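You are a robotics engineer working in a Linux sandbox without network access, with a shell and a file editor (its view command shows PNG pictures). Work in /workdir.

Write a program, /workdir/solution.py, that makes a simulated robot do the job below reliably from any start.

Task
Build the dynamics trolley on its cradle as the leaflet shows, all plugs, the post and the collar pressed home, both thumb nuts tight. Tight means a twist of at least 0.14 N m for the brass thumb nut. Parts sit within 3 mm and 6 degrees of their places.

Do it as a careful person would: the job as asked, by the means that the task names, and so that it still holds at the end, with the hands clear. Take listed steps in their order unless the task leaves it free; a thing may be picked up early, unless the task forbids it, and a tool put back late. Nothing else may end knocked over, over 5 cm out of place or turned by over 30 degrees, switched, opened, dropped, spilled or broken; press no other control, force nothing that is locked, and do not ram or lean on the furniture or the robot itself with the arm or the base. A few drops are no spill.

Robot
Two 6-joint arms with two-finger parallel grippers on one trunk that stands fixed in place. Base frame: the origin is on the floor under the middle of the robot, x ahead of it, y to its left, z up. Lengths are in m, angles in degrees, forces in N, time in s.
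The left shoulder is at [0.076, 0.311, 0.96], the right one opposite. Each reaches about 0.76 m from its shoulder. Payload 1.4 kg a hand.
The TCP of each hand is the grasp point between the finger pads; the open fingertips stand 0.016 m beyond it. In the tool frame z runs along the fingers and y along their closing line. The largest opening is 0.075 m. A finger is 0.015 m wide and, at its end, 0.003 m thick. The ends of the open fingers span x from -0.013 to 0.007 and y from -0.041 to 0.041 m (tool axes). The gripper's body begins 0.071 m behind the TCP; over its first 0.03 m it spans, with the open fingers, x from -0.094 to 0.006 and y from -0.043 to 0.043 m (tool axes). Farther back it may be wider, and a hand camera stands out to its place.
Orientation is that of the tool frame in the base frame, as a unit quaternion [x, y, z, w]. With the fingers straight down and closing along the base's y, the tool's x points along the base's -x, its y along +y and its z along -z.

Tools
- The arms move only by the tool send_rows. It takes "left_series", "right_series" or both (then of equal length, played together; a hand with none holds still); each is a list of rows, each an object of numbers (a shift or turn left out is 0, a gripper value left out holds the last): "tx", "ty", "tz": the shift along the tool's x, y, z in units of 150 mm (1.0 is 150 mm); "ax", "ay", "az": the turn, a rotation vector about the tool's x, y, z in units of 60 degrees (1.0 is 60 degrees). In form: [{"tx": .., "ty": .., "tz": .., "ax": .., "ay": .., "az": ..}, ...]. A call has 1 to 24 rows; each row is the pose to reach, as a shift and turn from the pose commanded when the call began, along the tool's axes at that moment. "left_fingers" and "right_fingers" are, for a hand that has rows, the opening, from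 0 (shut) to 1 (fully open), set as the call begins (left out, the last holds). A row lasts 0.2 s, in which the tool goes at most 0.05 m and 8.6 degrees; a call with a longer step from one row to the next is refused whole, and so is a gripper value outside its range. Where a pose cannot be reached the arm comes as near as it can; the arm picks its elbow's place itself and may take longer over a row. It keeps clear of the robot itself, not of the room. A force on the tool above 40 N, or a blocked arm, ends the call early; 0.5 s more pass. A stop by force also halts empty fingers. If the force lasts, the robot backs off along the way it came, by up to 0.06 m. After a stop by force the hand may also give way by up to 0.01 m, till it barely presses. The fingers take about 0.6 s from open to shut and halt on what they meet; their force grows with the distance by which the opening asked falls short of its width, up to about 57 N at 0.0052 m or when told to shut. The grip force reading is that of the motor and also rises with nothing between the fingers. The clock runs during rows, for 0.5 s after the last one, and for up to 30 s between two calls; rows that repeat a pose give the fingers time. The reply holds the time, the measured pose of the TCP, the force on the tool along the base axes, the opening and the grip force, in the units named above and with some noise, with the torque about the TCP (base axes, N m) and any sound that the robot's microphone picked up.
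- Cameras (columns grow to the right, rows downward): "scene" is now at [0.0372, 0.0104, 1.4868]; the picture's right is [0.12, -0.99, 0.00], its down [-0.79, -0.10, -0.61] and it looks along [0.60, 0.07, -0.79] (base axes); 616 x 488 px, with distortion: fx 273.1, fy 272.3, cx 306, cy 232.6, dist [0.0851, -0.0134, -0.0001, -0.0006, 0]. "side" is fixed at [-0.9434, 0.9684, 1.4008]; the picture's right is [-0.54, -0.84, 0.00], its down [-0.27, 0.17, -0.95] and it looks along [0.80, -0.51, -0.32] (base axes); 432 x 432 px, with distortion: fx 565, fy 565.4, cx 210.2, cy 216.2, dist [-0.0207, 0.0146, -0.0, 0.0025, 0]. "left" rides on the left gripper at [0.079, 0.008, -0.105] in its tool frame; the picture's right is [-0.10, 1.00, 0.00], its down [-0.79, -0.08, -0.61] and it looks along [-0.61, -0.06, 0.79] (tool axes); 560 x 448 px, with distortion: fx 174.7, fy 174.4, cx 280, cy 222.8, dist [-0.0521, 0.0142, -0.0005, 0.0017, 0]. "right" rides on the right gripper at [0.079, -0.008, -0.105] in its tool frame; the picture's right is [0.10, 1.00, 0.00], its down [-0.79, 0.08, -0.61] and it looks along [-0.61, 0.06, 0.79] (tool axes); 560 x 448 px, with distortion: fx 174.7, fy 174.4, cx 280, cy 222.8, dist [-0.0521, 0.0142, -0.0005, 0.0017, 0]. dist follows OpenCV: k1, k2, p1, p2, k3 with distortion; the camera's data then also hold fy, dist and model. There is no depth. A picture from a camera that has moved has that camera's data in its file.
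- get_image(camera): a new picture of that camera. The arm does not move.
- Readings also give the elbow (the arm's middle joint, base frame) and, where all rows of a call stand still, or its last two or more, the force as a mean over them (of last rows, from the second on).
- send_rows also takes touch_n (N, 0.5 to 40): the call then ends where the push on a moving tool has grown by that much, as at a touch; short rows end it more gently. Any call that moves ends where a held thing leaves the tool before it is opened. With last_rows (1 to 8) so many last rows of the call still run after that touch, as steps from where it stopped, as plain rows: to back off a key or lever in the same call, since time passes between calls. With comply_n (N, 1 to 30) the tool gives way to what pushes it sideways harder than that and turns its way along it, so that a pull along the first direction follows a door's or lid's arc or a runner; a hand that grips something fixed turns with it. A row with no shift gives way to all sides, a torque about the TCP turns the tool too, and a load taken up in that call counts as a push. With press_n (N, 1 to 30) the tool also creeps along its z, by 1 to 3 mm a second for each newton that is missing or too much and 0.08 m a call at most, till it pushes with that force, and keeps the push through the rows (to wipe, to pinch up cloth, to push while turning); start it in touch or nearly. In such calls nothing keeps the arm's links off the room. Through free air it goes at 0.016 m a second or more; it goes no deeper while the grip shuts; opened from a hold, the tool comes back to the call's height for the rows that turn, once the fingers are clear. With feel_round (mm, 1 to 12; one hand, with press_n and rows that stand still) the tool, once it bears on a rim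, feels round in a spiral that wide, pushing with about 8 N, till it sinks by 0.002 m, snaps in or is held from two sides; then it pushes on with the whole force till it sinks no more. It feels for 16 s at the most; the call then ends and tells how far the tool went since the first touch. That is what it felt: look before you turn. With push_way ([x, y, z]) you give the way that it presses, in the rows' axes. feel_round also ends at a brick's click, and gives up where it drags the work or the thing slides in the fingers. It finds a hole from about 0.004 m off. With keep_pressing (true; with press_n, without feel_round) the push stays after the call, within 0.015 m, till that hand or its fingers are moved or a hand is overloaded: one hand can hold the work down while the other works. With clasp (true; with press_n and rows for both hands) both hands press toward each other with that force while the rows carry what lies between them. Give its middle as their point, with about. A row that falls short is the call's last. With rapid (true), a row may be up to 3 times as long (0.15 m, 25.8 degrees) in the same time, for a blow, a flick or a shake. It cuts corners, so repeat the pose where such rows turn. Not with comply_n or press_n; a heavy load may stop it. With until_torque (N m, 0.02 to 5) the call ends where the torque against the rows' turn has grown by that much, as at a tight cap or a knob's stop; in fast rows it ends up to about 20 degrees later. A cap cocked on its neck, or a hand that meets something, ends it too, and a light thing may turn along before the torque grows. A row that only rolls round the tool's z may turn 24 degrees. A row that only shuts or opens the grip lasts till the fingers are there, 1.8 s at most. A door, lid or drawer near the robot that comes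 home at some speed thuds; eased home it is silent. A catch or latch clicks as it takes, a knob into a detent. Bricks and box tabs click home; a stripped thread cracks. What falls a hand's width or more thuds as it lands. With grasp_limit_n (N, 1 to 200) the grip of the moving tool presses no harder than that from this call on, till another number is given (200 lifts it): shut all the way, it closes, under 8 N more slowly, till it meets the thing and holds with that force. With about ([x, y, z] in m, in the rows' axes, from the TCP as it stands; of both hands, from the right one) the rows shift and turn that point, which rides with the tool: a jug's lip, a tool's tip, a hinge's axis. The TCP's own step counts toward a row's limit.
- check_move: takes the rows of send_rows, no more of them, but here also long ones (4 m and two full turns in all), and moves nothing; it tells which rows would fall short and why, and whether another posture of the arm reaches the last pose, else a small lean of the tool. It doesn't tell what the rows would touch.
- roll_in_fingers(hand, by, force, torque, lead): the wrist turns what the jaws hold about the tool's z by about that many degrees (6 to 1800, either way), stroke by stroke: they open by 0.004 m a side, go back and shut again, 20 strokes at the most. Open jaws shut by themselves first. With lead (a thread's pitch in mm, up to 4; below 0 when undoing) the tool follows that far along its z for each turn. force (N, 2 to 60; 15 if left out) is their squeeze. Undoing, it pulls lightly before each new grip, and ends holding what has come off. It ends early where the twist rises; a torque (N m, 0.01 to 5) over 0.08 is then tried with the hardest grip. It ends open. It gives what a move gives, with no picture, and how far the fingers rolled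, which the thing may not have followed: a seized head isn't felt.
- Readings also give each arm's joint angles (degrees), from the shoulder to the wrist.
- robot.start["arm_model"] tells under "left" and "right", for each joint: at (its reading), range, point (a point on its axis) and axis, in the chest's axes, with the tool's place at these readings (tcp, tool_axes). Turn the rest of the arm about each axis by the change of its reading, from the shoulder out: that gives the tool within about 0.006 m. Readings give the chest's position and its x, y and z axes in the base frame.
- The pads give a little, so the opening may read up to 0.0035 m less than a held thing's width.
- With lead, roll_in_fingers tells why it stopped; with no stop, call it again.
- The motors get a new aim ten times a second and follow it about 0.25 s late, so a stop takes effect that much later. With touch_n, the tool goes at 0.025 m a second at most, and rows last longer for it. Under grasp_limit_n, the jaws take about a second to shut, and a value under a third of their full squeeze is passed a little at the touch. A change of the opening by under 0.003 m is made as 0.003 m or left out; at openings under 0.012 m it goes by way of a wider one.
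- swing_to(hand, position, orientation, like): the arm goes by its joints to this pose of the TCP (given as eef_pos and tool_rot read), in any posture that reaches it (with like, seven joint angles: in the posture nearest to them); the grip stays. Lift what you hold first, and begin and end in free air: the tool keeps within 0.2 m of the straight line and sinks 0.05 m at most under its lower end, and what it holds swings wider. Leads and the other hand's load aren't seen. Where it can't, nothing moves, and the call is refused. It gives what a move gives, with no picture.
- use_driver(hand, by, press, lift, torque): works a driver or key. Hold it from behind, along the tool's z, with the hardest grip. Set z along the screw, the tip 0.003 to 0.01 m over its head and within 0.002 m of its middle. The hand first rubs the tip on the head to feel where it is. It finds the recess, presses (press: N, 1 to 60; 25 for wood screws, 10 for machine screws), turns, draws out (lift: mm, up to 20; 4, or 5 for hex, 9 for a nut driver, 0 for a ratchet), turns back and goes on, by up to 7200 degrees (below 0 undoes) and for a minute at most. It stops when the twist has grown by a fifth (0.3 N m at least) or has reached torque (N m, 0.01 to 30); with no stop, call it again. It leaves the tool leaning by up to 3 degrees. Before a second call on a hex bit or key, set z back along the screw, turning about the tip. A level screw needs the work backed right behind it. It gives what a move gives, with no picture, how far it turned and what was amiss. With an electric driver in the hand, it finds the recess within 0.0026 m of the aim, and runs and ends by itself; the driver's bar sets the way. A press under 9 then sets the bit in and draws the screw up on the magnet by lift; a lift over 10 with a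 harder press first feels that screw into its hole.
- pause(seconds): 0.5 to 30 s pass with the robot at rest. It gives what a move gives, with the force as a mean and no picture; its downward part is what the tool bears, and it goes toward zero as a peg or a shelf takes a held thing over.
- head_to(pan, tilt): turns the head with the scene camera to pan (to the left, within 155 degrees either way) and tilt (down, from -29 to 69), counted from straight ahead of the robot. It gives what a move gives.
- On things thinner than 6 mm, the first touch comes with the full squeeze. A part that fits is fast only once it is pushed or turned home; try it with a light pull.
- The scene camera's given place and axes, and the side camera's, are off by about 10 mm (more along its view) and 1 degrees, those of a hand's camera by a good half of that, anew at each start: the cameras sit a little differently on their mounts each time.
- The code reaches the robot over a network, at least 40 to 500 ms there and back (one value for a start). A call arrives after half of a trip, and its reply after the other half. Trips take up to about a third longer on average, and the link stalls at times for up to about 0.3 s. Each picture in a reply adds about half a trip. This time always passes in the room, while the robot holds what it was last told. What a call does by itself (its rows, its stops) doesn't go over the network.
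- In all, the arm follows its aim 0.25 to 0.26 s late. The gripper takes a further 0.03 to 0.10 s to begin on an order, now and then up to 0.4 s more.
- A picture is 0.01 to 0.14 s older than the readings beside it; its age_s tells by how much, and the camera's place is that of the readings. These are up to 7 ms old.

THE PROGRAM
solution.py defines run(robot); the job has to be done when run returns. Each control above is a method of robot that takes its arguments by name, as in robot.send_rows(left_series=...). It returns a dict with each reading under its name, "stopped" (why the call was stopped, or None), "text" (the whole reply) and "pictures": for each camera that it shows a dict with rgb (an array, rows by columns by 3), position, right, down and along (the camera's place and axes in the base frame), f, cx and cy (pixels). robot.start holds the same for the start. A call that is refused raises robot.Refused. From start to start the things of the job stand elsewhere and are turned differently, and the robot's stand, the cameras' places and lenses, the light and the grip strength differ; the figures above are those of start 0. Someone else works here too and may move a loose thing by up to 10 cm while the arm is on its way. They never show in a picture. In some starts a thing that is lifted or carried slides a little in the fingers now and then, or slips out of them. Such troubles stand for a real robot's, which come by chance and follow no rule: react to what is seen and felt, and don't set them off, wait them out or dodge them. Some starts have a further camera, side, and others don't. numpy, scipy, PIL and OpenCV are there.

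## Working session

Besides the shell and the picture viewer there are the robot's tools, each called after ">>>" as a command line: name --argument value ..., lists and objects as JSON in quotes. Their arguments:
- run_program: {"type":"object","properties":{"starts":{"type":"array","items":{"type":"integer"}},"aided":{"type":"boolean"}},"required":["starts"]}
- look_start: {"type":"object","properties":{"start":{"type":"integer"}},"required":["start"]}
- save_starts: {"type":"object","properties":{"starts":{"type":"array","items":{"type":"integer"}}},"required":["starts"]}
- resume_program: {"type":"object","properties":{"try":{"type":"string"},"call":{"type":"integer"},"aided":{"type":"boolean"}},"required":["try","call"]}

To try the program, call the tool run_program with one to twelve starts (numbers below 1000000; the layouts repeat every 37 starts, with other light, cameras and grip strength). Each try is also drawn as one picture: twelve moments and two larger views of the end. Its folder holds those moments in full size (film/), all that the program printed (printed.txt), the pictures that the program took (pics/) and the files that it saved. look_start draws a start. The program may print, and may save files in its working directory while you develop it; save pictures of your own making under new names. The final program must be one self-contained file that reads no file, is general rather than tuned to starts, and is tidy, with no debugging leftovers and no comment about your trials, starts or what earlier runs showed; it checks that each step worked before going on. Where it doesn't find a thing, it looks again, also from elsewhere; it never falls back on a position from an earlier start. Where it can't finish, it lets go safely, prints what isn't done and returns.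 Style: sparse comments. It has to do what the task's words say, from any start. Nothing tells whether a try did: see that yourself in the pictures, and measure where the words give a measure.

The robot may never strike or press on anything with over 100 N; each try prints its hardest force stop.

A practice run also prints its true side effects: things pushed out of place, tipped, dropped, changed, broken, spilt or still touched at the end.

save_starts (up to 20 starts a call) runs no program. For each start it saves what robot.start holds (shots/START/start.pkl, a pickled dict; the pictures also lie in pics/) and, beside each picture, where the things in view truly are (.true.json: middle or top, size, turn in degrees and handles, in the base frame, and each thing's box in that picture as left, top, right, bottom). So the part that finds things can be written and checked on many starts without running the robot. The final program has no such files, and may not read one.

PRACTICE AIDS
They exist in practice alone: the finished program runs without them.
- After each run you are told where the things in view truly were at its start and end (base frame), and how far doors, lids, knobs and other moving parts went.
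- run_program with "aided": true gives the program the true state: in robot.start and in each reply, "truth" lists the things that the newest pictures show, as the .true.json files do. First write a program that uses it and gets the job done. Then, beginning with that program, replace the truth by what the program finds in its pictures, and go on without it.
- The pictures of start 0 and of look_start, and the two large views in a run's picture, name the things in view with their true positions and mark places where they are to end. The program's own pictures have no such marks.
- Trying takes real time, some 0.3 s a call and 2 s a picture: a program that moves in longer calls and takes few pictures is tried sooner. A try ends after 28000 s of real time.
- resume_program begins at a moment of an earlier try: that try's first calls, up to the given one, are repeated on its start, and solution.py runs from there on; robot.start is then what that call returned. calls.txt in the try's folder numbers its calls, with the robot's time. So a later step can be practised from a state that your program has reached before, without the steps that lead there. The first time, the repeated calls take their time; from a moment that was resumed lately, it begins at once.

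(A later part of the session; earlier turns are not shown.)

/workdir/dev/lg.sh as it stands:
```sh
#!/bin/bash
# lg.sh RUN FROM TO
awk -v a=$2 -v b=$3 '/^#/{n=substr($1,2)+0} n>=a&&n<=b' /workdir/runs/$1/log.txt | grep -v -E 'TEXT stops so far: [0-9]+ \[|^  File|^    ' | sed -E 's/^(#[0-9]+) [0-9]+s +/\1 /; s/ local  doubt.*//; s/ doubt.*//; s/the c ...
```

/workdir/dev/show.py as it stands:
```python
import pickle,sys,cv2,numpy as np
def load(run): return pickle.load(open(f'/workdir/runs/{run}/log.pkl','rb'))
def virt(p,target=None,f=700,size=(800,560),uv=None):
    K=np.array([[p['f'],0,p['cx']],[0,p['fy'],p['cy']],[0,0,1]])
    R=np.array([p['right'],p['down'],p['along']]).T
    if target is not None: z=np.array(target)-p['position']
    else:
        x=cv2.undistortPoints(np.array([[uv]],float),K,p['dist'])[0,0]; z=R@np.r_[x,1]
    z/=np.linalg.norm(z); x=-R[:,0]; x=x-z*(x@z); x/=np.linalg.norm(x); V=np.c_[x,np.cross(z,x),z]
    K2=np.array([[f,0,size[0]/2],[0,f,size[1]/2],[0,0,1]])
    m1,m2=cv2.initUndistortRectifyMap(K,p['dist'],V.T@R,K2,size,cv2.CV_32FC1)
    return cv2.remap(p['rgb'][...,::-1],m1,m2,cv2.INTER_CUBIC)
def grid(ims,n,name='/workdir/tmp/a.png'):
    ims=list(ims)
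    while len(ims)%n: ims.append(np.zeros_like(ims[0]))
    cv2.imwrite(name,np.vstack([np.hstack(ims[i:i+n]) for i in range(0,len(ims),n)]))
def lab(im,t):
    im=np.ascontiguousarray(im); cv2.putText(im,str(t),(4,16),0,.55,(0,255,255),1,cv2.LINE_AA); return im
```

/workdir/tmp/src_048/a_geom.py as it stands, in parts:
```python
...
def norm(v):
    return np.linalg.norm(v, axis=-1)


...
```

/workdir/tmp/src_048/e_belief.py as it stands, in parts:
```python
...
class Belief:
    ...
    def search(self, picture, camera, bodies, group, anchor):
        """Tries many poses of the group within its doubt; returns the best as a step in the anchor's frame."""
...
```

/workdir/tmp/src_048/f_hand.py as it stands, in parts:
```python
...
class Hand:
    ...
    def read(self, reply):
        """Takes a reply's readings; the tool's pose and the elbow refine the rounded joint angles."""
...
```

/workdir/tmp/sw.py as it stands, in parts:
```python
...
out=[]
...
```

>>> run_program --starts '[312,309,308,313,303,315,316,317]' --aided true

```text
start 312: the program ran to its end; ended at 496 s after 451 calls; force stops 0; side effects: tr deck is still touched; picture: runs/048_start312/film.png
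truly, at the start (base frame, m): wheel set middle [0.502, 0.439, 0.785], turned -93.0 degrees; wheel set middle [0.498, 0.361, 0.785], turned -93.0 degrees; ballast block middle [0.611, 0.417, 0.772], turned -93.0 degrees; trolley deck middle [0.672, 0.353, 0.779], turned -93.0 degrees; brass mass middle [0.525, -0.239, 0.776], turned -174.0 degrees; brass mass middle [0.534, -0.319, 0.776], turned -174.0 degrees; red mass middle [0.542, -0.398, 0.777], turned -174.0 degrees; timing card middle [0.668, -0.304, 0.789], turned -84.0 degrees; axle keeper middle [0.463, 0.282, 0.764], turned -93.0 degrees; brass thumb nut middle [0.45, -0.243, 0.769], turned -174.0 degrees; axle keeper middle [0.523, 0.279, 0.764], turned -93.0 degrees; brass thumb nut middle [0.457, -0.307, 0.769], turned -174.0 degrees; mass post middle [0.468, -0.412, 0.778], turned -174.0 degrees; grip collar middle [0.463, -0.362, 0.769], turned -174.0 degrees; card clip middle [0.594, -0.227, 0.773], turned -84.0 degrees; red buffer middle [0.611, -0.385, 0.766], turned -84.0 degrees
truly, at the end (base frame, m): wheel set middle [0.502, 0.439, 0.785], turned -93.0 degrees; wheel set middle [0.498, 0.361, 0.785], turned -93.0 degrees; ballast block middle [0.611, 0.417, 0.772], turned -93.0 degrees; trolley deck middle [0.591, 0.001, 0.833], turned -92.0 degrees; brass mass middle [0.525, -0.239, 0.776], turned -174.0 degrees; brass mass middle [0.534, -0.319, 0.776], turned -174.0 degrees; red mass middle [0.542, -0.398, 0.777], turned -174.0 degrees; timing card middle [0.668, -0.304, 0.789], turned -84.0 degrees; axle keeper middle [0.463, 0.282, 0.764], turned -93.0 degrees; brass thumb nut middle [0.45, -0.243, 0.769], turned -174.0 degrees; axle keeper middle [0.523, 0.279, 0.764], turned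 -93.0 degrees; brass thumb nut middle [0.457, -0.307, 0.769], turned -174.0 degrees; mass post middle [0.468, -0.412, 0.778], turned -174.0 degrees; grip collar middle [0.463, -0.362, 0.769], turned -174.0 degrees; card clip middle [0.594, -0.227, 0.773], turned -84.0 degrees; red buffer middle [0.611, -0.385, 0.766], turned -84.0 degrees
 if not part.seated else []
           ~~~~~~~~~~^^^^^^^^^^^^^^^
  File "solution.py", line 2701, in bring
    eyes = self.insert(part)
  File "solution.py", line 3029, in insert
    return super().insert(part)
           ~~~~~~~~~~~~~~^^^^^^
  File "solution.py", line 2244, in insert
    for _ in (self.tip_in if part.kind.corner.any() else self.peck)(part, eyes):
             ~~~~~~~~~~~~~~~~~~~~~~~~~~~~~~~~~~~~~~~~~~~~~~~~~~~~~~^^^^^^^^^^^^
  File "solution.py", line 2338, in peck
    self.sweep(part)
    ~~~~~~~~~~^^^^^^
  File "solution.py", line 2901, in sweep
    n=s.robot.n; super().sweep(part,*a)
                 ~~~~~~~~~~~~~^^^^^^^^^
  File "solution.py", line 2361, in sweep
    place, last = draw_to(lead), way
                  ~~~~~~~^^^^^^
  File "solution.py", line 2352, in draw_to
    self.send(hand, [(hand.aim + aim) / 2, aim])
    ~~~~~~~~~^^^^^^^^^^^^^^^^^^^^^^^^^^^^^^^^^^^
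  File "solution.py", line 1115, in send
    reply = self.call(self.robot.send_rows, **{hand.name + '_series': series}, **options)
  File "solution.py", line 3034, in call
    if s.robot.n>450: raise RuntimeError('enough')
                      ^^^^^^^^^^^^^^^^^^^^^^^^^^^^
RuntimeError: enough

start 309: the program ran to its end; ended at 437 s after 248 calls; force stops 0; side effects: none; picture: runs/048_start309/film.png
truly, at the start (base frame, m): wheel set middle [0.429, 0.296, 0.785], turned -96.0 degrees; wheel set middle [0.421, 0.219, 0.785], turned -96.0 degrees; ballast block middle [0.537, 0.269, 0.772], turned -96.0 degrees; trolley deck middle [0.595, 0.202, 0.779], turned -96.0 degrees; brass mass middle [0.394, -0.336, 0.776], turned -177.0 degrees; brass mass middle [0.397, -0.416, 0.776], turned -177.0 degrees; red mass middle [0.401, -0.496, 0.777], turned -177.0 degrees; timing card middle [0.532, -0.409, 0.789], turned -87.0 degrees; axle keeper middle [0.382, 0.142, 0.764], turned -96.0 degrees; brass thumb nut middle [0.318, -0.335, 0.769], turned -177.0 degrees; axle keeper middle [0.441, 0.135, 0.764], turned -96.0 degrees; brass thumb nut middle [0.322, -0.4, 0.769], turned -177.0 degrees; mass post middle [0.327, -0.504, 0.778], turned -177.0 degrees; grip collar middle [0.324, -0.454, 0.769], turned -177.0 degrees; card clip middle [0.463, -0.328, 0.773], turned -87.0 degrees; red buffer middle [0.471, -0.487, 0.766], turned -87.0 degrees
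truly, at the end (base frame, m): wheel set middle [0.429, 0.296, 0.785], turned -96.0 degrees; wheel set middle [0.421, 0.219, 0.785], turned -96.0 degrees; ballast block middle [0.537, 0.269, 0.772], turned -96.0 degrees; trolley deck middle [0.487, -0.099, 0.812], turned -90.0 degrees; brass mass middle [0.394, -0.336, 0.776], turned -177.0 degrees; brass mass middle [0.397, -0.416, 0.776], turned -177.0 degrees; red mass middle [0.401, -0.496, 0.777], turned -177.0 degrees; timing card middle [0.532, -0.409, 0.789], turned -87.0 degrees; axle keeper middle [0.382, 0.142, 0.764], turned -96.0 degrees; brass thumb nut middle [0.318, -0.335, 0.769], turned -177.0 degrees; axle keeper middle [0.441, 0.135, 0.764], turned -96.0 degrees; brass thumb nut middle [0.322, -0.4, 0.769], turned -177.0 degrees; mass post middle [0.486, -0.099, 0.836], turned -39.0 degrees; grip collar middle [0.324, -0.454, 0.769], turned -177.0 degrees; card clip middle [0.463, -0.328, 0.773], turned -87.0 degrees; red buffer middle [0.471, -0.487, 0.766], turned -87.0 degrees
Fitting the post, attempt 1: laid down on purpose.
The trolley is built.

start 308: the program ran to its end; ended at 251 s after 182 calls; force stops 0; side effects: none; picture: runs/048_start308/film.png
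truly, at the start (base frame, m): wheel set middle [0.358, 0.449, 0.785], turned -88.0 degrees; wheel set middle [0.36, 0.371, 0.785], turned -88.0 degrees; ballast block middle [0.468, 0.437, 0.772], turned -88.0 degrees; trolley deck middle [0.535, 0.379, 0.779], turned -88.0 degrees; brass mass middle [0.412, -0.182, 0.776], turned -177.0 degrees; brass mass middle [0.416, -0.262, 0.776], turned -177.0 degrees; red mass middle [0.421, -0.342, 0.777], turned -177.0 degrees; timing card middle [0.551, -0.255, 0.789], turned -87.0 degrees; axle keeper middle [0.327, 0.23, 0.749], turned 28.0 degrees; brass thumb nut middle [0.337, -0.181, 0.769], turned -177.0 degrees; axle keeper middle [0.392, 0.291, 0.764], turned -88.0 degrees; brass thumb nut middle [0.341, -0.246, 0.769], turned -177.0 degrees; mass post middle [0.346, -0.351, 0.778], turned -177.0 degrees; grip collar middle [0.343, -0.301, 0.769], turned -177.0 degrees; card clip middle [0.482, -0.174, 0.773], turned -87.0 degrees; red buffer middle [0.49, -0.333, 0.766], turned -87.0 degrees
truly, at the end (base frame, m): wheel set middle [0.358, 0.449, 0.785], turned -88.0 degrees; wheel set middle [0.36, 0.371, 0.785], turned -88.0 degrees; ballast block middle [0.468, 0.437, 0.772], turned -88.0 degrees; trolley deck middle [0.487, 0.049, 0.812], turned -90.0 degrees; brass mass middle [0.412, -0.182, 0.776], turned -177.0 degrees; brass mass middle [0.416, -0.262, 0.776], turned -177.0 degrees; red mass middle [0.421, -0.342, 0.777], turned -177.0 degrees; timing card middle [0.551, -0.255, 0.789], turned -87.0 degrees; axle keeper middle [0.327, 0.23, 0.749], turned 28.0 degrees; brass thumb nut middle [0.337, -0.181, 0.769], turned -177.0 degrees; axle keeper middle [0.392, 0.291, 0.764], turned -88.0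 degrees; brass thumb nut middle [0.341, -0.246, 0.769], turned -177.0 degrees; mass post middle [0.487, 0.049, 0.836], turned -153.0 degrees; grip collar middle [0.343, -0.301, 0.769], turned -177.0 degrees; card clip middle [0.482, -0.174, 0.773], turned -87.0 degrees; red buffer middle [0.49, -0.333, 0.766], turned -87.0 degrees
The trolley is built.

start 313: the program ran to its end; ended at 635 s after 438 calls; force stops 0; side effects: none; picture: runs/048_start313/film.png
truly, at the start (base frame, m): wheel set middle [0.465, 0.494, 0.785], turned -93.0 degrees; wheel set middle [0.461, 0.416, 0.785], turned -93.0 degrees; ballast block middle [0.574, 0.473, 0.772], turned -93.0 degrees; trolley deck middle [0.636, 0.41, 0.779], turned -93.0 degrees; brass mass middle [0.445, -0.132, 0.776], turned -176.0 degrees; brass mass middle [0.45, -0.211, 0.776], turned -176.0 degrees; red mass middle [0.455, -0.291, 0.777], turned -176.0 degrees; timing card middle [0.584, -0.203, 0.789], turned -86.0 degrees; axle keeper middle [0.427, 0.337, 0.764], turned -93.0 degrees; brass thumb nut middle [0.369, -0.131, 0.769], turned -176.0 degrees; axle keeper middle [0.487, 0.334, 0.764], turned -93.0 degrees; brass thumb nut middle [0.374, -0.196, 0.769], turned -176.0 degrees; mass post middle [0.38, -0.301, 0.778], turned -176.0 degrees; grip collar middle [0.377, -0.251, 0.769], turned -176.0 degrees; card clip middle [0.514, -0.122, 0.773], turned -86.0 degrees; red buffer middle [0.524, -0.281, 0.766], turned -86.0 degrees
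truly, at the end (base frame, m): wheel set middle [0.465, 0.494, 0.785], turned -93.0 degrees; wheel set middle [0.461, 0.416, 0.785], turned -93.0 degrees; ballast block middle [0.574, 0.473, 0.772], turned -93.0 degrees; trolley deck middle [0.537, 0.099, 0.812], turned -90.0 degrees; brass mass middle [0.445, -0.132, 0.776], turned -176.0 degrees; brass mass middle [0.45, -0.211, 0.776], turned -176.0 degrees; red mass middle [0.455, -0.291, 0.777], turned -176.0 degrees; timing card middle [0.584, -0.203, 0.789], turned -86.0 degrees; axle keeper middle [0.427, 0.337, 0.764], turned -93.0 degrees; brass thumb nut middle [0.369, -0.131, 0.769], turned -176.0 degrees; axle keeper middle [0.487, 0.334, 0.764], turned -93.0 degrees; brass thumb nut middle [0.373, -0.196, 0.769], turned -176.0 degrees; mass post middle [0.537, 0.098, 0.836], turned -153.0 degrees; grip collar middle [0.377, -0.251, 0.769], turned -176.0 degrees; card clip middle [0.514, -0.122, 0.773], turned -86.0 degrees; red buffer middle [0.524, -0.281, 0.766], turned -86.0 degrees
Fitting the deck, attempt 1: the deck does not go in.
Fitting the post, attempt 1: laid down on purpose.
The trolley is built.

start 303: the program ran to its end; ended at 261 s after 141 calls; force stops 0; side effects: none; picture: runs/048_start303/film.png
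truly, at the start (base frame, m): wheel set middle [0.323, 0.441, 0.785], turned -90.0 degrees; wheel set middle [0.323, 0.363, 0.785], turned -90.0 degrees; ballast block middle [0.433, 0.425, 0.772], turned -90.0 degrees; trolley deck middle [0.498, 0.365, 0.779], turned -90.0 degrees; brass mass middle [0.359, -0.187, 0.776], turned 177.0 degrees; brass mass middle [0.355, -0.267, 0.776], turned 177.0 degrees; red mass middle [0.351, -0.347, 0.777], turned 177.0 degrees; timing card middle [0.49, -0.274, 0.789], turned -93.0 degrees; axle keeper middle [0.249, 0.23, 0.749], turned 123.0 degrees; brass thumb nut middle [0.284, -0.179, 0.769], turned 177.0 degrees; axle keeper middle [0.345, 0.223, 0.749], turned -169.0 degrees; brass thumb nut middle [0.281, -0.244, 0.769], turned 177.0 degrees; mass post middle [0.276, -0.348, 0.778], turned 177.0 degrees; grip collar middle [0.278, -0.298, 0.769], turned 177.0 degrees; card clip middle [0.429, -0.186, 0.773], turned -93.0 degrees; red buffer middle [0.421, -0.345, 0.766], turned -93.0 degrees
truly, at the end (base frame, m): wheel set middle [0.323, 0.441, 0.785], turned -90.0 degrees; wheel set middle [0.323, 0.363, 0.785], turned -90.0 degrees; ballast block middle [0.433, 0.425, 0.772], turned -90.0 degrees; trolley deck middle [0.437, 0.05, 0.812], turned -90.0 degrees; brass mass middle [0.359, -0.187, 0.776], turned 177.0 degrees; brass mass middle [0.355, -0.267, 0.776], turned 177.0 degrees; red mass middle [0.351, -0.347, 0.777], turned 177.0 degrees; timing card middle [0.49, -0.274, 0.789], turned -93.0 degrees; axle keeper middle [0.249, 0.23, 0.749], turned 123.0 degrees; brass thumb nut middle [0.284, -0.179, 0.769], turned 177.0 degrees; axle keeper middle [0.345, 0.223, 0.749], turned -169.0 degrees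; brass thumb nut middle [0.281, -0.244, 0.769], turned 177.0 degrees; mass post middle [0.436, 0.051, 0.836], turned 135.0 degrees; grip collar middle [0.278, -0.298, 0.769], turned 177.0 degrees; card clip middle [0.429, -0.186, 0.773], turned -93.0 degrees; red buffer middle [0.421, -0.345, 0.766], turned -93.0 degrees
The trolley is built.

start 315: the program ran to its end; ended at 227 s after 161 calls; force stops 0; side effects: none; picture: runs/048_start315/film.png
truly, at the start (base frame, m): wheel set middle [0.358, 0.384, 0.785], turned -91.0 degrees; wheel set middle [0.356, 0.306, 0.785], turned -91.0 degrees; ballast block middle [0.468, 0.365, 0.772], turned -91.0 degrees; trolley deck middle [0.531, 0.304, 0.779], turned -91.0 degrees; brass mass middle [0.407, -0.236, 0.776], turned 179.0 degrees; brass mass middle [0.406, -0.316, 0.776], turned 179.0 degrees; red mass middle [0.405, -0.396, 0.777], turned 179.0 degrees; timing card middle [0.541, -0.318, 0.789], turned -91.0 degrees; axle keeper middle [0.324, 0.226, 0.764], turned -91.0 degrees; brass thumb nut middle [0.332, -0.23, 0.769], turned 179.0 degrees; axle keeper middle [0.27, 0.255, 0.749], turned 105.0 degrees; brass thumb nut middle [0.331, -0.295, 0.769], turned 179.0 degrees; mass post middle [0.329, -0.4, 0.778], turned 179.0 degrees; grip collar middle [0.33, -0.35, 0.769], turned 179.0 degrees; card clip middle [0.477, -0.232, 0.773], turned -91.0 degrees; red buffer middle [0.475, -0.392, 0.766], turned -91.0 degrees
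truly, at the end (base frame, m): wheel set middle [0.358, 0.384, 0.785], turned -91.0 degrees; wheel set middle [0.356, 0.306, 0.785], turned -91.0 degrees; ballast block middle [0.468, 0.365, 0.772], turned -91.0 degrees; trolley deck middle [0.487, 0.0, 0.812], turned -90.0 degrees; brass mass middle [0.407, -0.236, 0.776], turned 179.0 degrees; brass mass middle [0.406, -0.316, 0.776], turned 179.0 degrees; red mass middle [0.405, -0.396, 0.777], turned 179.0 degrees; timing card middle [0.541, -0.318, 0.789], turned -91.0 degrees; axle keeper middle [0.324, 0.226, 0.764], turned -91.0 degrees; brass thumb nut middle [0.332, -0.23, 0.769], turned 179.0 degrees; axle keeper middle [0.27, 0.255, 0.749], turned 105.0 degrees; brass thumb nut middle [0.331, -0.295, 0.769], turned 179.0 degrees; mass post middle [0.488, 0.0, 0.836], turned -136.0 degrees; grip collar middle [0.33, -0.35, 0.769], turned 179.0 degrees; card clip middle [0.477, -0.232, 0.773], turned -91.0 degrees; red buffer middle [0.475, -0.392, 0.766], turned -91.0 degrees
The trolley is built.

start 316: the program ran to its end; ended at 598 s after 451 calls; force stops 0; side effects: tr post is still touched; picture: runs/048_start316/film.png
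truly, at the start (base frame, m): wheel set middle [0.392, 0.447, 0.785], turned -92.0 degrees; wheel set middle [0.389, 0.369, 0.785], turned -92.0 degrees; ballast block middle [0.501, 0.428, 0.772], turned -92.0 degrees; trolley deck middle [0.564, 0.365, 0.779], turned -92.0 degrees; brass mass middle [0.485, -0.193, 0.776], turned -178.0 degrees; brass mass middle [0.487, -0.273, 0.776], turned -178.0 degrees; red mass middle [0.489, -0.353, 0.777], turned -178.0 degrees; timing card middle [0.622, -0.269, 0.789], turned -88.0 degrees; axle keeper middle [0.356, 0.29, 0.764], turned -92.0 degrees; brass thumb nut middle [0.41, -0.19, 0.769], turned -178.0 degrees; axle keeper middle [0.312, 0.482, 0.749], turned -96.0 degrees; brass thumb nut middle [0.411, -0.255, 0.769], turned -178.0 degrees; mass post middle [0.414, -0.36, 0.778], turned -178.0 degrees; grip collar middle [0.413, -0.31, 0.769], turned -178.0 degrees; card clip middle [0.555, -0.186, 0.773], turned -88.0 degrees; red buffer middle [0.559, -0.345, 0.766], turned -88.0 degrees
truly, at the end (base frame, m): wheel set middle [0.392, 0.447, 0.785], turned -92.0 degrees; wheel set middle [0.389, 0.369, 0.785], turned -92.0 degrees; ballast block middle [0.501, 0.428, 0.772], turned -92.0 degrees; trolley deck middle [0.538, 0.049, 0.812], turned -90.0 degrees; brass mass middle [0.485, -0.193, 0.776], turned -179.0 degrees; brass mass middle [0.487, -0.273, 0.776], turned -178.0 degrees; red mass middle [0.489, -0.353, 0.777], turned -178.0 degrees; timing card middle [0.622, -0.269, 0.789], turned -88.0 degrees; axle keeper middle [0.356, 0.29, 0.764], turned -92.0 degrees; brass thumb nut middle [0.41, -0.19, 0.769], turned -179.0 degrees; axle keeper middle [0.312, 0.482, 0.749], turned -96.0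 degrees; brass thumb nut middle [0.411, -0.255, 0.769], turned -179.0 degrees; mass post middle [0.537, 0.051, 0.849], turned 114.0 degrees; grip collar middle [0.413, -0.31, 0.769], turned -178.0 degrees; card clip middle [0.555, -0.186, 0.773], turned -89.0 degrees; red buffer middle [0.559, -0.345, 0.766], turned -88.0 degrees
 if not part.seated else []
           ~~~~~~~~~~^^^^^^^^^^^^^^^
  File "solution.py", line 2701, in bring
    eyes = self.insert(part)
  File "solution.py", line 3029, in insert
    return super().insert(part)
           ~~~~~~~~~~~~~~^^^^^^
  File "solution.py", line 2244, in insert
    for _ in (self.tip_in if part.kind.corner.any() else self.peck)(part, eyes):
             ~~~~~~~~~~~~~~~~~~~~~~~~~~~~~~~~~~~~~~~~~~~~~~~~~~~~~~^^^^^^^^^^^^
  File "solution.py", line 2338, in peck
    self.sweep(part)
    ~~~~~~~~~~^^^^^^
  File "solution.py", line 2901, in sweep
    n=s.robot.n; super().sweep(part,*a)
                 ~~~~~~~~~~~~~^^^^^^^^^
  File "solution.py", line 2361, in sweep
    place, last = draw_to(lead), way
                  ~~~~~~~^^^^^^
  File "solution.py", line 2352, in draw_to
    self.send(hand, [(hand.aim + aim) / 2, aim])
    ~~~~~~~~~^^^^^^^^^^^^^^^^^^^^^^^^^^^^^^^^^^^
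  File "solution.py", line 1115, in send
    reply = self.call(self.robot.send_rows, **{hand.name + '_series': series}, **options)
  File "solution.py", line 3034, in call
    if s.robot.n>450: raise RuntimeError('enough')
                      ^^^^^^^^^^^^^^^^^^^^^^^^^^^^
RuntimeError: enough

start 317: the program ran to its end; ended at 256 s after 176 calls; force stops 0; side effects: none; picture: runs/048_start317/film.png
truly, at the start (base frame, m): wheel set middle [0.479, 0.347, 0.785], turned -96.0 degrees; wheel set middle [0.471, 0.269, 0.785], turned -96.0 degrees; ballast block middle [0.587, 0.32, 0.772], turned -96.0 degrees; trolley deck middle [0.645, 0.254, 0.779], turned -96.0 degrees; brass mass middle [0.549, -0.288, 0.776], turned 177.0 degrees; brass mass middle [0.545, -0.368, 0.776], turned 177.0 degrees; red mass middle [0.541, -0.448, 0.777], turned 177.0 degrees; timing card middle [0.68, -0.375, 0.789], turned -93.0 degrees; axle keeper middle [0.371, 0.202, 0.749], turned -114.0 degrees; brass thumb nut middle [0.475, -0.279, 0.769], turned 177.0 degrees; axle keeper middle [0.493, 0.186, 0.764], turned -96.0 degrees; brass thumb nut middle [0.471, -0.344, 0.769], turned 177.0 degrees; mass post middle [0.465, -0.449, 0.778], turned 177.0 degrees; grip collar middle [0.468, -0.399, 0.769], turned 177.0 degrees; card clip middle [0.619, -0.287, 0.773], turned -93.0 degrees; red buffer middle [0.611, -0.446, 0.766], turned -93.0 degrees
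truly, at the end (base frame, m): wheel set middle [0.479, 0.347, 0.785], turned -96.0 degrees; wheel set middle [0.471, 0.269, 0.785], turned -96.0 degrees; ballast block middle [0.587, 0.32, 0.772], turned -96.0 degrees; trolley deck middle [0.589, -0.049, 0.812], turned -90.0 degrees; brass mass middle [0.549, -0.288, 0.776], turned 177.0 degrees; brass mass middle [0.545, -0.368, 0.776], turned 177.0 degrees; red mass middle [0.541, -0.448, 0.777], turned 177.0 degrees; timing card middle [0.68, -0.375, 0.789], turned -93.0 degrees; axle keeper middle [0.371, 0.202, 0.749], turned -114.0 degrees; brass thumb nut middle [0.475, -0.279, 0.769], turned 177.0 degrees; axle keeper middle [0.493, 0.186, 0.764], turned -96.0 degrees; brass thumb nut middle [0.471, -0.344, 0.769], turned 177.0 degrees; mass post middle [0.589, -0.049, 0.836], turned -136.0 degrees; grip collar middle [0.468, -0.399, 0.769], turned 177.0 degrees; card clip middle [0.619, -0.287, 0.773], turned -93.0 degrees; red buffer middle [0.611, -0.446, 0.766], turned -93.0 degrees
The trolley is built.
```

```bash
cd /workdir; for d in runs/048_*; do echo $d $(grep -h "SLIDE\|SOUNDED\|ENTER post True\|DONE" $d/log.txt | sed -E 's/ [0-9]+s / /; s/SOUNDED \[.* (.*)\]/S\1/; s/ENTER post True.*/IN/; s/ cpu.*//' | tr '\n' ' ') pecks $(grep -c "ENTER deck" $d/log.txt) $(grep -c "ENTER post" $d/log.txt); done; bash dev/lg.sh 048_start312 0 200 | grep -v "sunk\|ready"
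```

```text
runs/048_start303 #75 DONE 15 deck #89 SLIDE 13.9 #100 S-12.5 #108 S5.7 #132 IN #140 DONE 16 post pecks 1 1
runs/048_start308 #118 DONE 15 deck #134 SLIDE -3.7 #145 S2.7 #174 IN #180 DONE 16 post pecks 3 1
runs/048_start309 #70 DONE 15 deck #108 SLIDE 11.1 #119 S-9.8 #209 S-5.5 #232 IN #247 DONE 16 post pecks 1 5
runs/048_start312 super().mount(name,*a); s.say('DONE',len(STEPS)-len(s.todo),name,f'cpu {time.process_time():.0f}') pecks 17 0
runs/048_start313 #342 DONE 15 deck #387 SLIDE 11.4 #398 S-0.9 #429 IN #437 DONE 16 post pecks 13 1
runs/048_start315 #62 DONE 15 deck #73 SLIDE 8.0 #84 S-8.1 #154 IN #160 DONE 16 post pecks 1 3
runs/048_start316 #99 DONE 15 deck #114 SLIDE 15.9 #125 S1.5 #214 S34.2 #271 S-0.1 #374 S-0.0 super().mount(name,*a); s.say('DONE',len(STEPS)-len(s.todo),name,f'cpu {time.process_time():.0f}') pecks 2 11
runs/048_start317 #59 DONE 15 deck #75 SLIDE 10.9 #87 S-12.1 #143 IN #175 DONE 16 post pecks 1 2
#8 look l board 0.77
#10 look l cradle 0.61
#13 look r board 0.73
#15 look r cradle 0.41
#17 look r cradle 0.62
#20 PLAN deck 5.2 [('l', 26, 40)] 3s
#22 look l board 0.87 deck 0.63
#25 look l board 0.89 deck 0.55
#29 closed 23.5/25.6 [-0.1 1.0 -0.8][0.3 -0.2 0]
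#30 look l board 0.84 deck 0.50
#31 EVENTS [np.str_('drop'), 'slide']
#38 locate lr 0.29 moved [0.4 0.1 2.2][-7.7 0.3 0.6] T[-1.6 1.4 -2.7]/1 
#41 locate lr 0.21 moved [0.4 -0.3 -0.1][0.4 -0.5 1.0] T[-0.4 1.7 -2.4]/9 
#47 settle 2.32 in 6
#66 swept 18 [-2.4 0.6 16.6]0 T[-3.9 0.3 15.6]/9 F[2 -2 -1]
#68 gauge inf [-7.4 2.2 9.5]1 T[-7.9 2.3 8.6]/8 F[0 -0 1]
#68 ENTER deck False [-7.4 2.2 9.5]1 T[-7.9 2.3 8.6]/8 F[0 -0 1] lean 46
#87 swept 12 [-1.0 -3.8 22.3]1 T[-2.9 -3.7 19.6]/9 F[1 -1 -1]
#88 ENTER deck False [-2.5 -4.4 20.9]1 T[-2.9 -3.7 19.6]/9 F[2 -1 3] lean 47
#115 swept 20 [-1.8 0.7 20.3]1 T[-3.9 0.3 17.6]/9 F[3 -1 -1]
#117 gauge inf [-6.3 1.8 12.2]2 T[-6.9 2.3 10.6]/8 F[-0 0 1]
#117 ENTER deck False [-6.3 1.8 12.2]2 T[-6.9 2.3 10.6]/8 F[-0 0 1] lean 45
#140 swept 18 [-1.6 0.2 16.3]0 T[-3.9 0.3 13.6]/8 F[-0 -0 -2]
#142 gauge inf [-6.4 1.4 9.6]1 T[-7.9 2.3 7.6]/8 F[0 0 1]
#142 ENTER deck False [-6.4 1.4 9.6]1 T[-7.9 2.3 7.6]/8 F[0 0 1] lean 46
#147 locate lr 0.22 moved [0.4 0.6 -0.1][0.7 -0.3 0.8] T[-2.5 1.8 -1.9]/9 
#165 swept 15 [0.2 -2.8 22.0]1 T[-2.1 -0.9 19.6]/9 F[1 -1 1]
#167 gauge 13.4 [-6.1 -0.4 13.2]1 T[-7.1 2.1 11.6]/8 F[1 0 1]
#167 ENTER deck True [-6.1 -0.4 13.2]1 T[-7.1 2.1 11.6]/8 F[1 0 1] lean 46
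#170 gauge 3.1 [-0.5 -1.0 1.5]0 T[-1.1 1.1 0.6]/8 F[3 -1 5]
#173 gauge 2.8 [-1.1 -1.0 1.4]0 T[-1.1 1.1 0.6]/8 F[1 -1 5]
#173 HOME deck False [-1.1 -1.0 1.4]0 T[-1.1 1.1 0.6]/8 F[1 -1 5]
#193 swept 16 [0.6 -4.3 23.2]1 T[-2.1 -2.9 20.6]/8 F[2 -2 -1]
#194 ENTER deck False [-0.6 -5.2 21.8]1 T[-2.1 -2.9 20.6]/8 F[1 -2 3] lean 47
```

```bash
cd /workdir && cat tmp/sh.py; python3 tmp/sh.py 3 048_start312:22,25,30,37,38,40,41,146,147; bash dev/lg.sh 048_start316 100 280 | grep -v "ready"
```

```text
import sys; sys.path.insert(0,'/workdir/dev')
from show import grid,lab
import cv2,glob
ims=[]
for a in sys.argv[2:]:
    run,ns=a.split(':'); d=glob.glob(f'/workdir/runs/{run}')[0]
    for n in ns.split(','): ims.append(cv2.imread(f'{d}/ov/{int(n):04d}.jpg'))
grid(ims,int(sys.argv[1]))
#102 PLAN post 2.7 [('r', 11, 30)] 1s
#102 GRASP [421.0 -358.8 778.2] [0.00 -0.00 1.00] T[-7.0 -1.2 -0.2]/0
#104 look r board 0.84 post 0.22
#107 look r board 0.85 post 0.32
#110 settle 1.03 in 3
#112 closed 10.8/11.2 [-1.7 -0.7 -0.7][0.1 -0.3 -0.1]
#113 look r board 0.86 post 0.42
#114 SLIDE 15.9
#119 TRUTH mass post [-5 -1 -15] [0.531, 0.046, 0.853] -120.0 2
#120 locate rl 0.42 moved [0 -2.1 -6.4][6.1 -3.8 0.1] T[-1.0 2.0 -8.6]/2 
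#122 sunk [-8.0 5.1 16.7]3 T[-23.8 9.4 2.8]/5 F[-2 -2 2]
#124 TRUTH mass post [-3 2 -9] [0.518, 0.06, 0.838] -120.0 5
#125 sunk [-8.4 2.5 22.4]3 T[-25.8 8.4 5.8]/5 F[-1 -2 -3]
#125 SOUNDED [0 0 1.5]
#127 TRUTH mass post [-22 10 -16] [0.518, 0.06, 0.841] -120.0 5
#128 locate rl 0.08 moved [0 0 0][0 0 0] T[-21.6 9.5 -15.5]/5 
#134 settle 1.23 in 6
#135 sunk [1.4 -0.2 19.1]3 T[-21.9 8.4 2.9]/5 F[-6 -2 4]
#150 swept 15 [-3.1 1.7 20.4]3 T[-25.9 10.4 2.9]/5 F[-0 -0 2]
#151 ENTER post False [-5.5 2.7 16.1]3 T[-25.9 10.4 1.9]/5 F[0 0 10] lean 26
#152 sunk [-3.6 0.9 33.2]3 T[-26.9 9.4 14.9]/5 F[-3 -2 -1]
#159 settle 10.76 in 6
#160 sunk [-6.3 -3.5 16.7]2 T[-27.9 3.4 0.9]/7 F[2 2 9]
#173 swept 13 [-7.6 -2.8 17.8]2 T[-28.9 4.4 0.9]/7 F[4 3 4]
#174 ENTER post False [-7.8 -3.1 14.7]1 T[-28.9 4.4 -0.1]/7 F[1 1 13] lean 24
#175 sunk [-8.6 -4.7 30.2]2 T[-30.9 1.4 11.9]/7 F[0 2 -1]
#182 settle 13.02 in 6
#183 sunk [-7.3 -0.5 10.1]1 T[-31.9 5.4 -7.1]/8 F[-4 -2 1]
#188 swept 5 [-9.1 -4.1 11.1]1 T[-30.9 0.4 -6.1]/8 F[-3 -3 0]
#190 TRUTH mass post [-5 0 -10] [0.499, 0.043, 0.806] -120.0 13
#190 gauge inf [-21.5 -14.6 -13.5]4 T[-42.9 -7.6 -29.1]/13 F[-3 -0 5]
#190 ENTER post False [-21.5 -14.6 -13.5]4 T[-42.9 -7.6 -29.1]/13 F[-3 -0 5] lean 19
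#192 sunk [-29.4 -20.9 13.3]5 T[-49.9 -14.6 -5.1]/13 F[3 3 -2]
#199 settle 14.26 in 6
#200 sunk [-9.3 -2.5 10.1]1 T[-31.9 5.4 -6.1]/8 F[-3 0 1]
#202 swept 2 [-13.6 1.2 13.3]1 T[-32.9 5.4 -3.1]/8 F[-5 -3 0]
#204 gauge inf [-37.7 -16.6 -27.8]7 T[-54.9 -10.6 -43.1]/15 F[-6 -4 1]
#204 ENTER post False [-37.7 -16.6 -27.8]7 T[-54.9 -10.6 -43.1]/15 F[-6 -4 1] lean 16
#206 sunk [-41.1 -20.7 19.5]6 T[-59.9 -15.6 1.9]/15 F[-1 -0 -2]
#208 TRUTH mass post [-22 9 -17] [0.526, 0.065, 0.843] -121.0 3
#209 locate rl 0.13 moved [0 0 0][0 0 0] T[-21.8 9.4 -17.2]/3 
#211 sunk [-13.6 1.1 17.6]1 T[-31.0 5.4 2.2]/7 F[2 0 3]
#213 TRUTH mass post [-3 1 -10] [0.494, 0.043, 0.804] -121.0 13
#214 sunk [-33.4 -11.7 27.2]5 T[-50.0 -8.6 -23.8]/13 F[6 6 -1]
#214 SOUNDED [0 0 34.2]
#221 settle 23.33 in 6
#222 sunk [-12.6 -2.1 23.9]2 T[-36.0 5.4 -25.8]/10 F[-0 1 9]
#222 TROUBLE Trouble the post touches too soon lower2312<peck2336<insert2244<insert3029<bring2701<fit2774<act2923
Fitting the post, attempt 1: the post touches too soon.
#226 DRAW OUT post
#228 TRUTH mass post [-6 3 -34] [0.504, 0.055, 0.84] -120.0 9
#240 look r cradle 0.60
#242 look r cradle 0.51
#244 look r cradle 0.68
#244 inspect post [368.0 -63.8 758.0] 1.93 [371 -36 746] [-0.52 -0.85 -0.00] T[-3.7 0.1 0.4]/90
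#244 PLAN post 9.2 [('l', 11, 20)] 1s
#244 GRASP [370.7 -36.1 745.6] [-0.52 -0.85 -0.00] T[-3.7 0.1 0.4]/90
#248 look l cradle 0.66 post 0.62
#251 look l cradle 0.52 post 0.52
#256 settle 2.55 in 4
#258 closed 10.5/11.2 [2.1 -2.3 -1.0][0.5 0.1 0.2]
#259 look l cradle 0.45 post 0.42
#266 locate lr 0.36 moved [0.4 2.7 -1.3][-1.0 3.7 -0.3] T[-1.4 -7.9 0.5]/179 
#268 sunk [-4.7 -3.4 12.8]1 T[-5.9 -10.1 13.7]/176 F[-2 1 2]
#271 sunk [-6.2 -1.4 13.0]1 T[-6.9 -10.1 13.7]/175 F[3 -2 -3]
#271 SOUNDED [0 0 -0.1]
#274 locate lr 0.32 moved [-0.3 -0.5 -0.6][-1.4 0.9 -0.2] T[-2.4 -8.0 0.9]/176 
#280 settle 2.43 in 6
```

```bash
cd /workdir && cat dev/show.py | head -20; ls -t tmp/*.png tmp/*.jpg | head -2
```

```text
import pickle,sys,cv2,numpy as np
def load(run): return pickle.load(open(f'/workdir/runs/{run}/log.pkl','rb'))
def virt(p,target=None,f=700,size=(800,560),uv=None):
    K=np.array([[p['f'],0,p['cx']],[0,p['fy'],p['cy']],[0,0,1]])
    R=np.array([p['right'],p['down'],p['along']]).T
    if target is not None: z=np.array(target)-p['position']
    else:
        x=cv2.undistortPoints(np.array([[uv]],float),K,p['dist'])[0,0]; z=R@np.r_[x,1]
    z/=np.linalg.norm(z); x=-R[:,0]; x=x-z*(x@z); x/=np.linalg.norm(x); V=np.c_[x,np.cross(z,x),z]
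    K2=np.array([[f,0,size[0]/2],[0,f,size[1]/2],[0,0,1]])
    m1,m2=cv2.initUndistortRectifyMap(K,p['dist'],V.T@R,K2,size,cv2.CV_32FC1)
    return cv2.remap(p['rgb'][...,::-1],m1,m2,cv2.INTER_CUBIC)
def grid(ims,n,name='/workdir/tmp/a.png'):
    ims=list(ims)
    while len(ims)%n: ims.append(np.zeros_like(ims[0]))
    cv2.imwrite(name,np.vstack([np.hstack(ims[i:i+n]) for i in range(0,len(ims),n)]))
def lab(im,t):
    im=np.ascontiguousarray(im); cv2.putText(im,str(t),(4,16),0,.55,(0,255,255),1,cv2.LINE_AA); return im
tmp/a.png
tmp/b.pngls: cannot access 'tmp/*.jpg': No such file or directory
```

View /workdir/tmp/a.png

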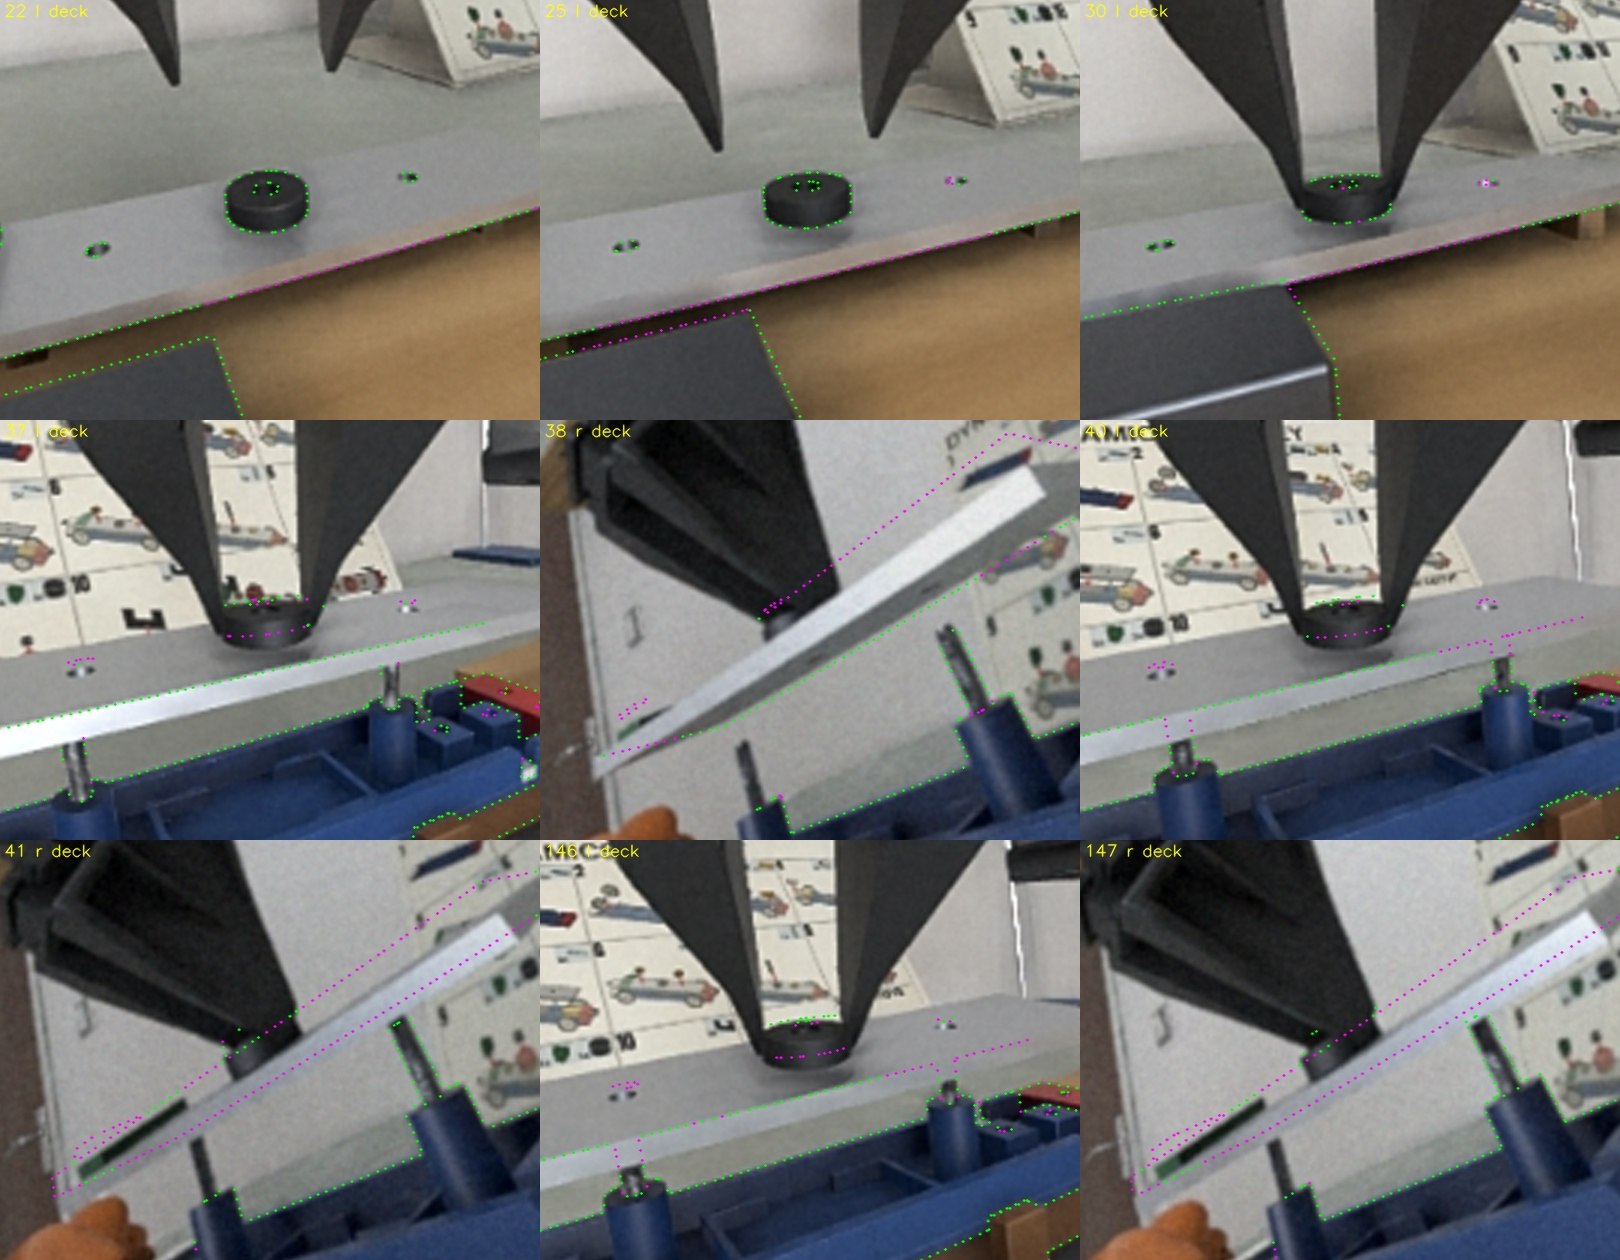

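```bash
cd /workdir && cat > tmp/dk.py <<'EOF'
import sys,glob,re,numpy as np
name=sys.argv[1]
for d in sorted(sum((glob.glob('/workdir/runs/'+a) for a in sys.argv[2:]),[])):
    try: L=open(d+'/log.txt').read().split('\n')
    except Exception: continue
    on=False; out=[]; n=0
    for l in L:
        if 'PLAN' in l:
            on=f'PLAN {name}' in l
            if on: out.append(re.search(r'\[.*\]',l)[0].replace(' ','').replace("'",''))
        if 'DONE' in l: on=False
        if on and ' locate ' in l:
            m=re.search(r'locate (\w+) (\S+) moved \[(.*?)\]\[(.*?)\]',l); out.append(f"{m[2]}/{np.linalg.norm(np.array(m[3].split(),float)):.0f}/{np.linalg.norm(np.array(m[4].split(),float)):.0f}")
        if on and 'ENTER' in l: n+=1
    print(d[-12:],n,' '.join(out[:9]))
EOF
python3 tmp/dk.py deck '03[367]_*' '048_*'; sed -n '/^class Solid/,/^def cast/p' src/a_geom.py
```

```text
033_start113 1 [(l,26,50)] 0.58/0/0 0.50/0/0 0.71/0/1
033_start117 1 [(l,26,30)] 0.64/0/0 0.68/0/0 0.66/1/1
033_start120 1 [(l,26,40)] 0.48/1/6 0.55/0/0 0.65/1/0
033_start125 4 [(l,26,40)] 0.54/1/5 0.62/0/1 0.64/0/1
033_start126 0 
033_start132 1 [(l,26,40)] 0.66/0/0 0.70/0/0 0.71/1/1
033_start141 1 [(l,26,40)] 0.50/0/0 0.43/0/0 0.54/1/1
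033_start144 1 [(l,26,50)] 0.34/3/7 0.49/3/7 0.57/1/0
036_start148 1 [(l,26,20)] 0.51/0/1 0.53/0/0 0.68/1/1
036_start149 1 [(l,54,20)] 0.65/0/1 0.66/0/0 0.68/1/1
036_start151 0 
036_start153 1 [(l,26,40)] 0.38/0/0 0.37/0/1 0.63/1/0
036_start155 1 [(l,54,10)] 0.70/0/0 0.73/0/0 0.79/1/0
036_start156 1 [(l,54,10)] 0.52/0/1 0.38/0/1 0.71/1/0
036_start159 1 [(l,26,30)] 0.43/1/7 0.50/1/1 0.64/1/0
036_start164 3 [(l,26,40)] 0.59/1/1 0.58/0/0 0.65/1/0
037_start188 0 
037_start189 1 [(l,54,20)] 0.66/0/0 0.67/0/0 0.65/1/0
037_start195 1 [(l,54,10)] 0.49/0/1 0.52/0/0 0.70/1/1
037_start197 1 [(l,54,20)] 0.61/0/0 0.64/0/0 0.71/2/0
037_start202 1 [(l,26,30)] 0.54/1/1 0.53/0/0 0.60/1/0
037_start203 1 [(l,26,30)] 0.24/1/4 0.35/0/0 0.69/1/1
037_start205 2 [(l,26,30)] 0.65/0/0 0.67/0/1 0.64/1/1
037_start208 1 [(l,54,0)] 0.36/0/0 0.36/0/0 0.67/1/1
037_start211 3 [(l,54,10)] 0.71/6/2 0.71/0/0 0.81/1/1
037_start216 1 [(l,26,20)] 0.66/0/0 0.63/0/0 0.71/1/0
037_start219 1 [(l,26,30)] 0.56/0/0 0.66/0/0 0.67/1/0
037_start220 1 [(l,26,41)] 0.55/0/7 0.62/0/0 0.66/1/1
048_start303 1 [(l,54,10)] 0.71/0/0 0.71/0/0 0.76/1/0
048_start308 3 [(l,54,20)] 0.51/0/1 0.43/0/0 0.73/1/1
048_start309 1 [(l,26,30)] 0.53/0/1 0.51/0/0 0.71/1/0
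048_start312 17 [(l,26,40)] 0.29/2/8 0.21/1/1 0.22/1/1 0.23/0/1 [(l,26,46)] 0.22/0/1 0.22/0/1 0.22/1/1
048_start313 13 [(l,26,30)] 0.67/0/0 0.63/0/0 0.33/0/2 0.49/0/3 [(l,26,29)] 0.65/0/3 0.64/0/0 0.74/1/0
048_start315 1 [(l,54,30)] 0.57/0/0 0.54/0/0 0.76/1/0
048_start316 2 [(l,26,30)] 0.68/0/0 0.68/0/0 0.75/1/0
048_start317 1 [(l,26,40)] 0.63/0/6 0.67/0/0 0.71/1/1
class Solid:
    """A convex piece of one colour. Colour None hides what lies behind it.

    A shiny piece mirrors its surroundings; shade tells by how much light and shadow may change its tone,
    and glint how much brighter it is when its z axis lies level."""

    def __init__(self, corners, colour, drawn=True, hard=True, shiny=False, shade=0.0, glint=0.0):
        self.corners = np.array(corners, float)
        self.colour, self.shiny, self.shade, self.glint = colour, shiny, shade, glint
        self.drawn = drawn and colour is not None
        self.hard = hard
        self.hull = ConvexHull(self.corners)
        eq = self.hull.equations
        self.planes = eq[np.unique(eq.round(5) + 0.0, axis=0, return_index=True)[1]]

    def edges(self):
        """Corner pairs with the normals of the two faces that meet there."""
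        hull = self.hull
        for a, (simplex, others) in enumerate(zip(hull.simplices, hull.neighbors)):
            for k, b in enumerate(others):
                n, m = hull.equations[a, :3], hull.equations[b, :3]
                if a < b and n @ m < 0.9999:
                    yield simplex[k - 1], simplex[k - 2], n, m


def box(x, y, z, colour, **kw):
    """Each extent is a pair of bounds or a half width."""
    spans = [(-s, s) if np.isscalar(s) else s for s in (x, y, z)]
    return Solid(list(itertools.product(*spans)), colour, **kw)


def rod(axis, centre, span, radius, colour, tip=None, **kw):
    """A cylinder or cone along axis 0, 1 or 2; centre gives the two other coordinates."""
    a = np.linspace(0, 2 * np.pi, 32 if radius > 8 else 20, endpoint=False)
    ring = np.c_[np.cos(a), np.sin(a)]
    ends = zip(span, (radius, radius if tip is None else tip))
    return Solid(np.vstack([np.insert(ring * r + centre, axis, h, 1) for h, r in ends]), colour, **kw)


def hole(x, y, z, radius, colour):
    return rod(2, (x, y), (z - 0.1, z + 0.05), radius, colour, hard=False)


class Shape:
    def __init__(self, *solids):
        self.solids = solids
        self.corners = np.vstack([s.corners for s in solids])
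        self.low = np.array([s.corners.min(0) for s in solids])
        self.high = np.array([s.corners.max(0) for s in solids])
        self.centres = (self.low + self.high) / 2
        self.radii = norm(self.high - self.low) / 2
        self.centre = (self.low.min(0) + self.high.max(0)) / 2
        self.radius = norm(self.corners - self.centre).max()
        self.colours = np.array([s.colour or (-1, -1, -1) for s in solids], float)
        self.finish = np.array([(s.shiny, s.shade) for s in solids])
        rows, first = [], 0
        for k, s in enumerate(solids):
            for i, j, n, m in s.edges() if s.drawn else ():
                length = norm(s.corners[j] - s.corners[i])
                count = int(length / 0.9) + 1
                t = (np.arange(count) + 0.5) / count
                rows.append(np.c_[t, np.tile(np.r_[first + i, first + j, k, length / count, n, m], (count, 1))])
            first += len(s.corners)
        rows = np.vstack(rows) if rows else np.zeros((0, 11))
        self.share, self.ends, self.owner = rows[:, :1], rows[:, 1:3].astype(int), rows[:, 3].astype(int)
        self.length, self.faces = rows[:, 4], rows[:, 5:].reshape(-1, 2, 3)
        a, b = self.corners[self.ends.T]
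        self.points, self.tangents = a + (b - a) * self.share, unit(b - a)
        self._skins = {}

    def skin(self, spacing):
        """Points on the surface, for clearance checks."""
        if spacing not in self._skins:
            hard = [s for s in self.solids if s.hard]
            points = [s.corners for s in hard]
            for tri in np.vstack([s.corners[s.hull.simplices] for s in hard]):
                n = int(norm(tri - np.roll(tri, 1, 0)).max() / spacing) + 1
                points.append(np.array([(i, j, n - i - j) for i in range(n + 1) for j in range(n + 1 - i)]) / n @ tri)
            points = np.vstack(points)
            self._skins[spacing] = points[np.unique(np.round(points / spacing) + 0.0, axis=0, return_index=True)[1]]
        return self._skins[spacing]

    def distance(self, points, limit):
        """Lower bounds of the points' distances to the shape, at most limit; negative inside."""
        out = np.full(points.shape[:-1], float(limit))
        near = ((points > self.low.min(0) - limit) & (points < self.high.max(0) + limit)).all(-1)
        if near.any():
            points, best = points[near], out[near]
            for k in np.flatnonzero((self.low - limit < points.max(0)).all(1) & (self.high + limit > points.min(0)).all(1)):
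                solid = self.solids[k]
                gap = np.maximum(self.low[k] - points, points - self.high[k])
                close = np.flatnonzero(np.maximum(np.maximum(gap[:, 0], gap[:, 1]), gap[:, 2]) < best)
                if solid.hard and len(close):
                    inner = (solid.planes[:, :3] @ points[close].T + solid.planes[:, 3:]).max(0)
                    inner = np.where(inner > 0, np.maximum(inner, norm(np.maximum(gap[close], 0))), inner)
                    best[close] = np.minimum(best[close], inner)
            out[near] = best
        return out


def cast(origin, rays, bodies):
```

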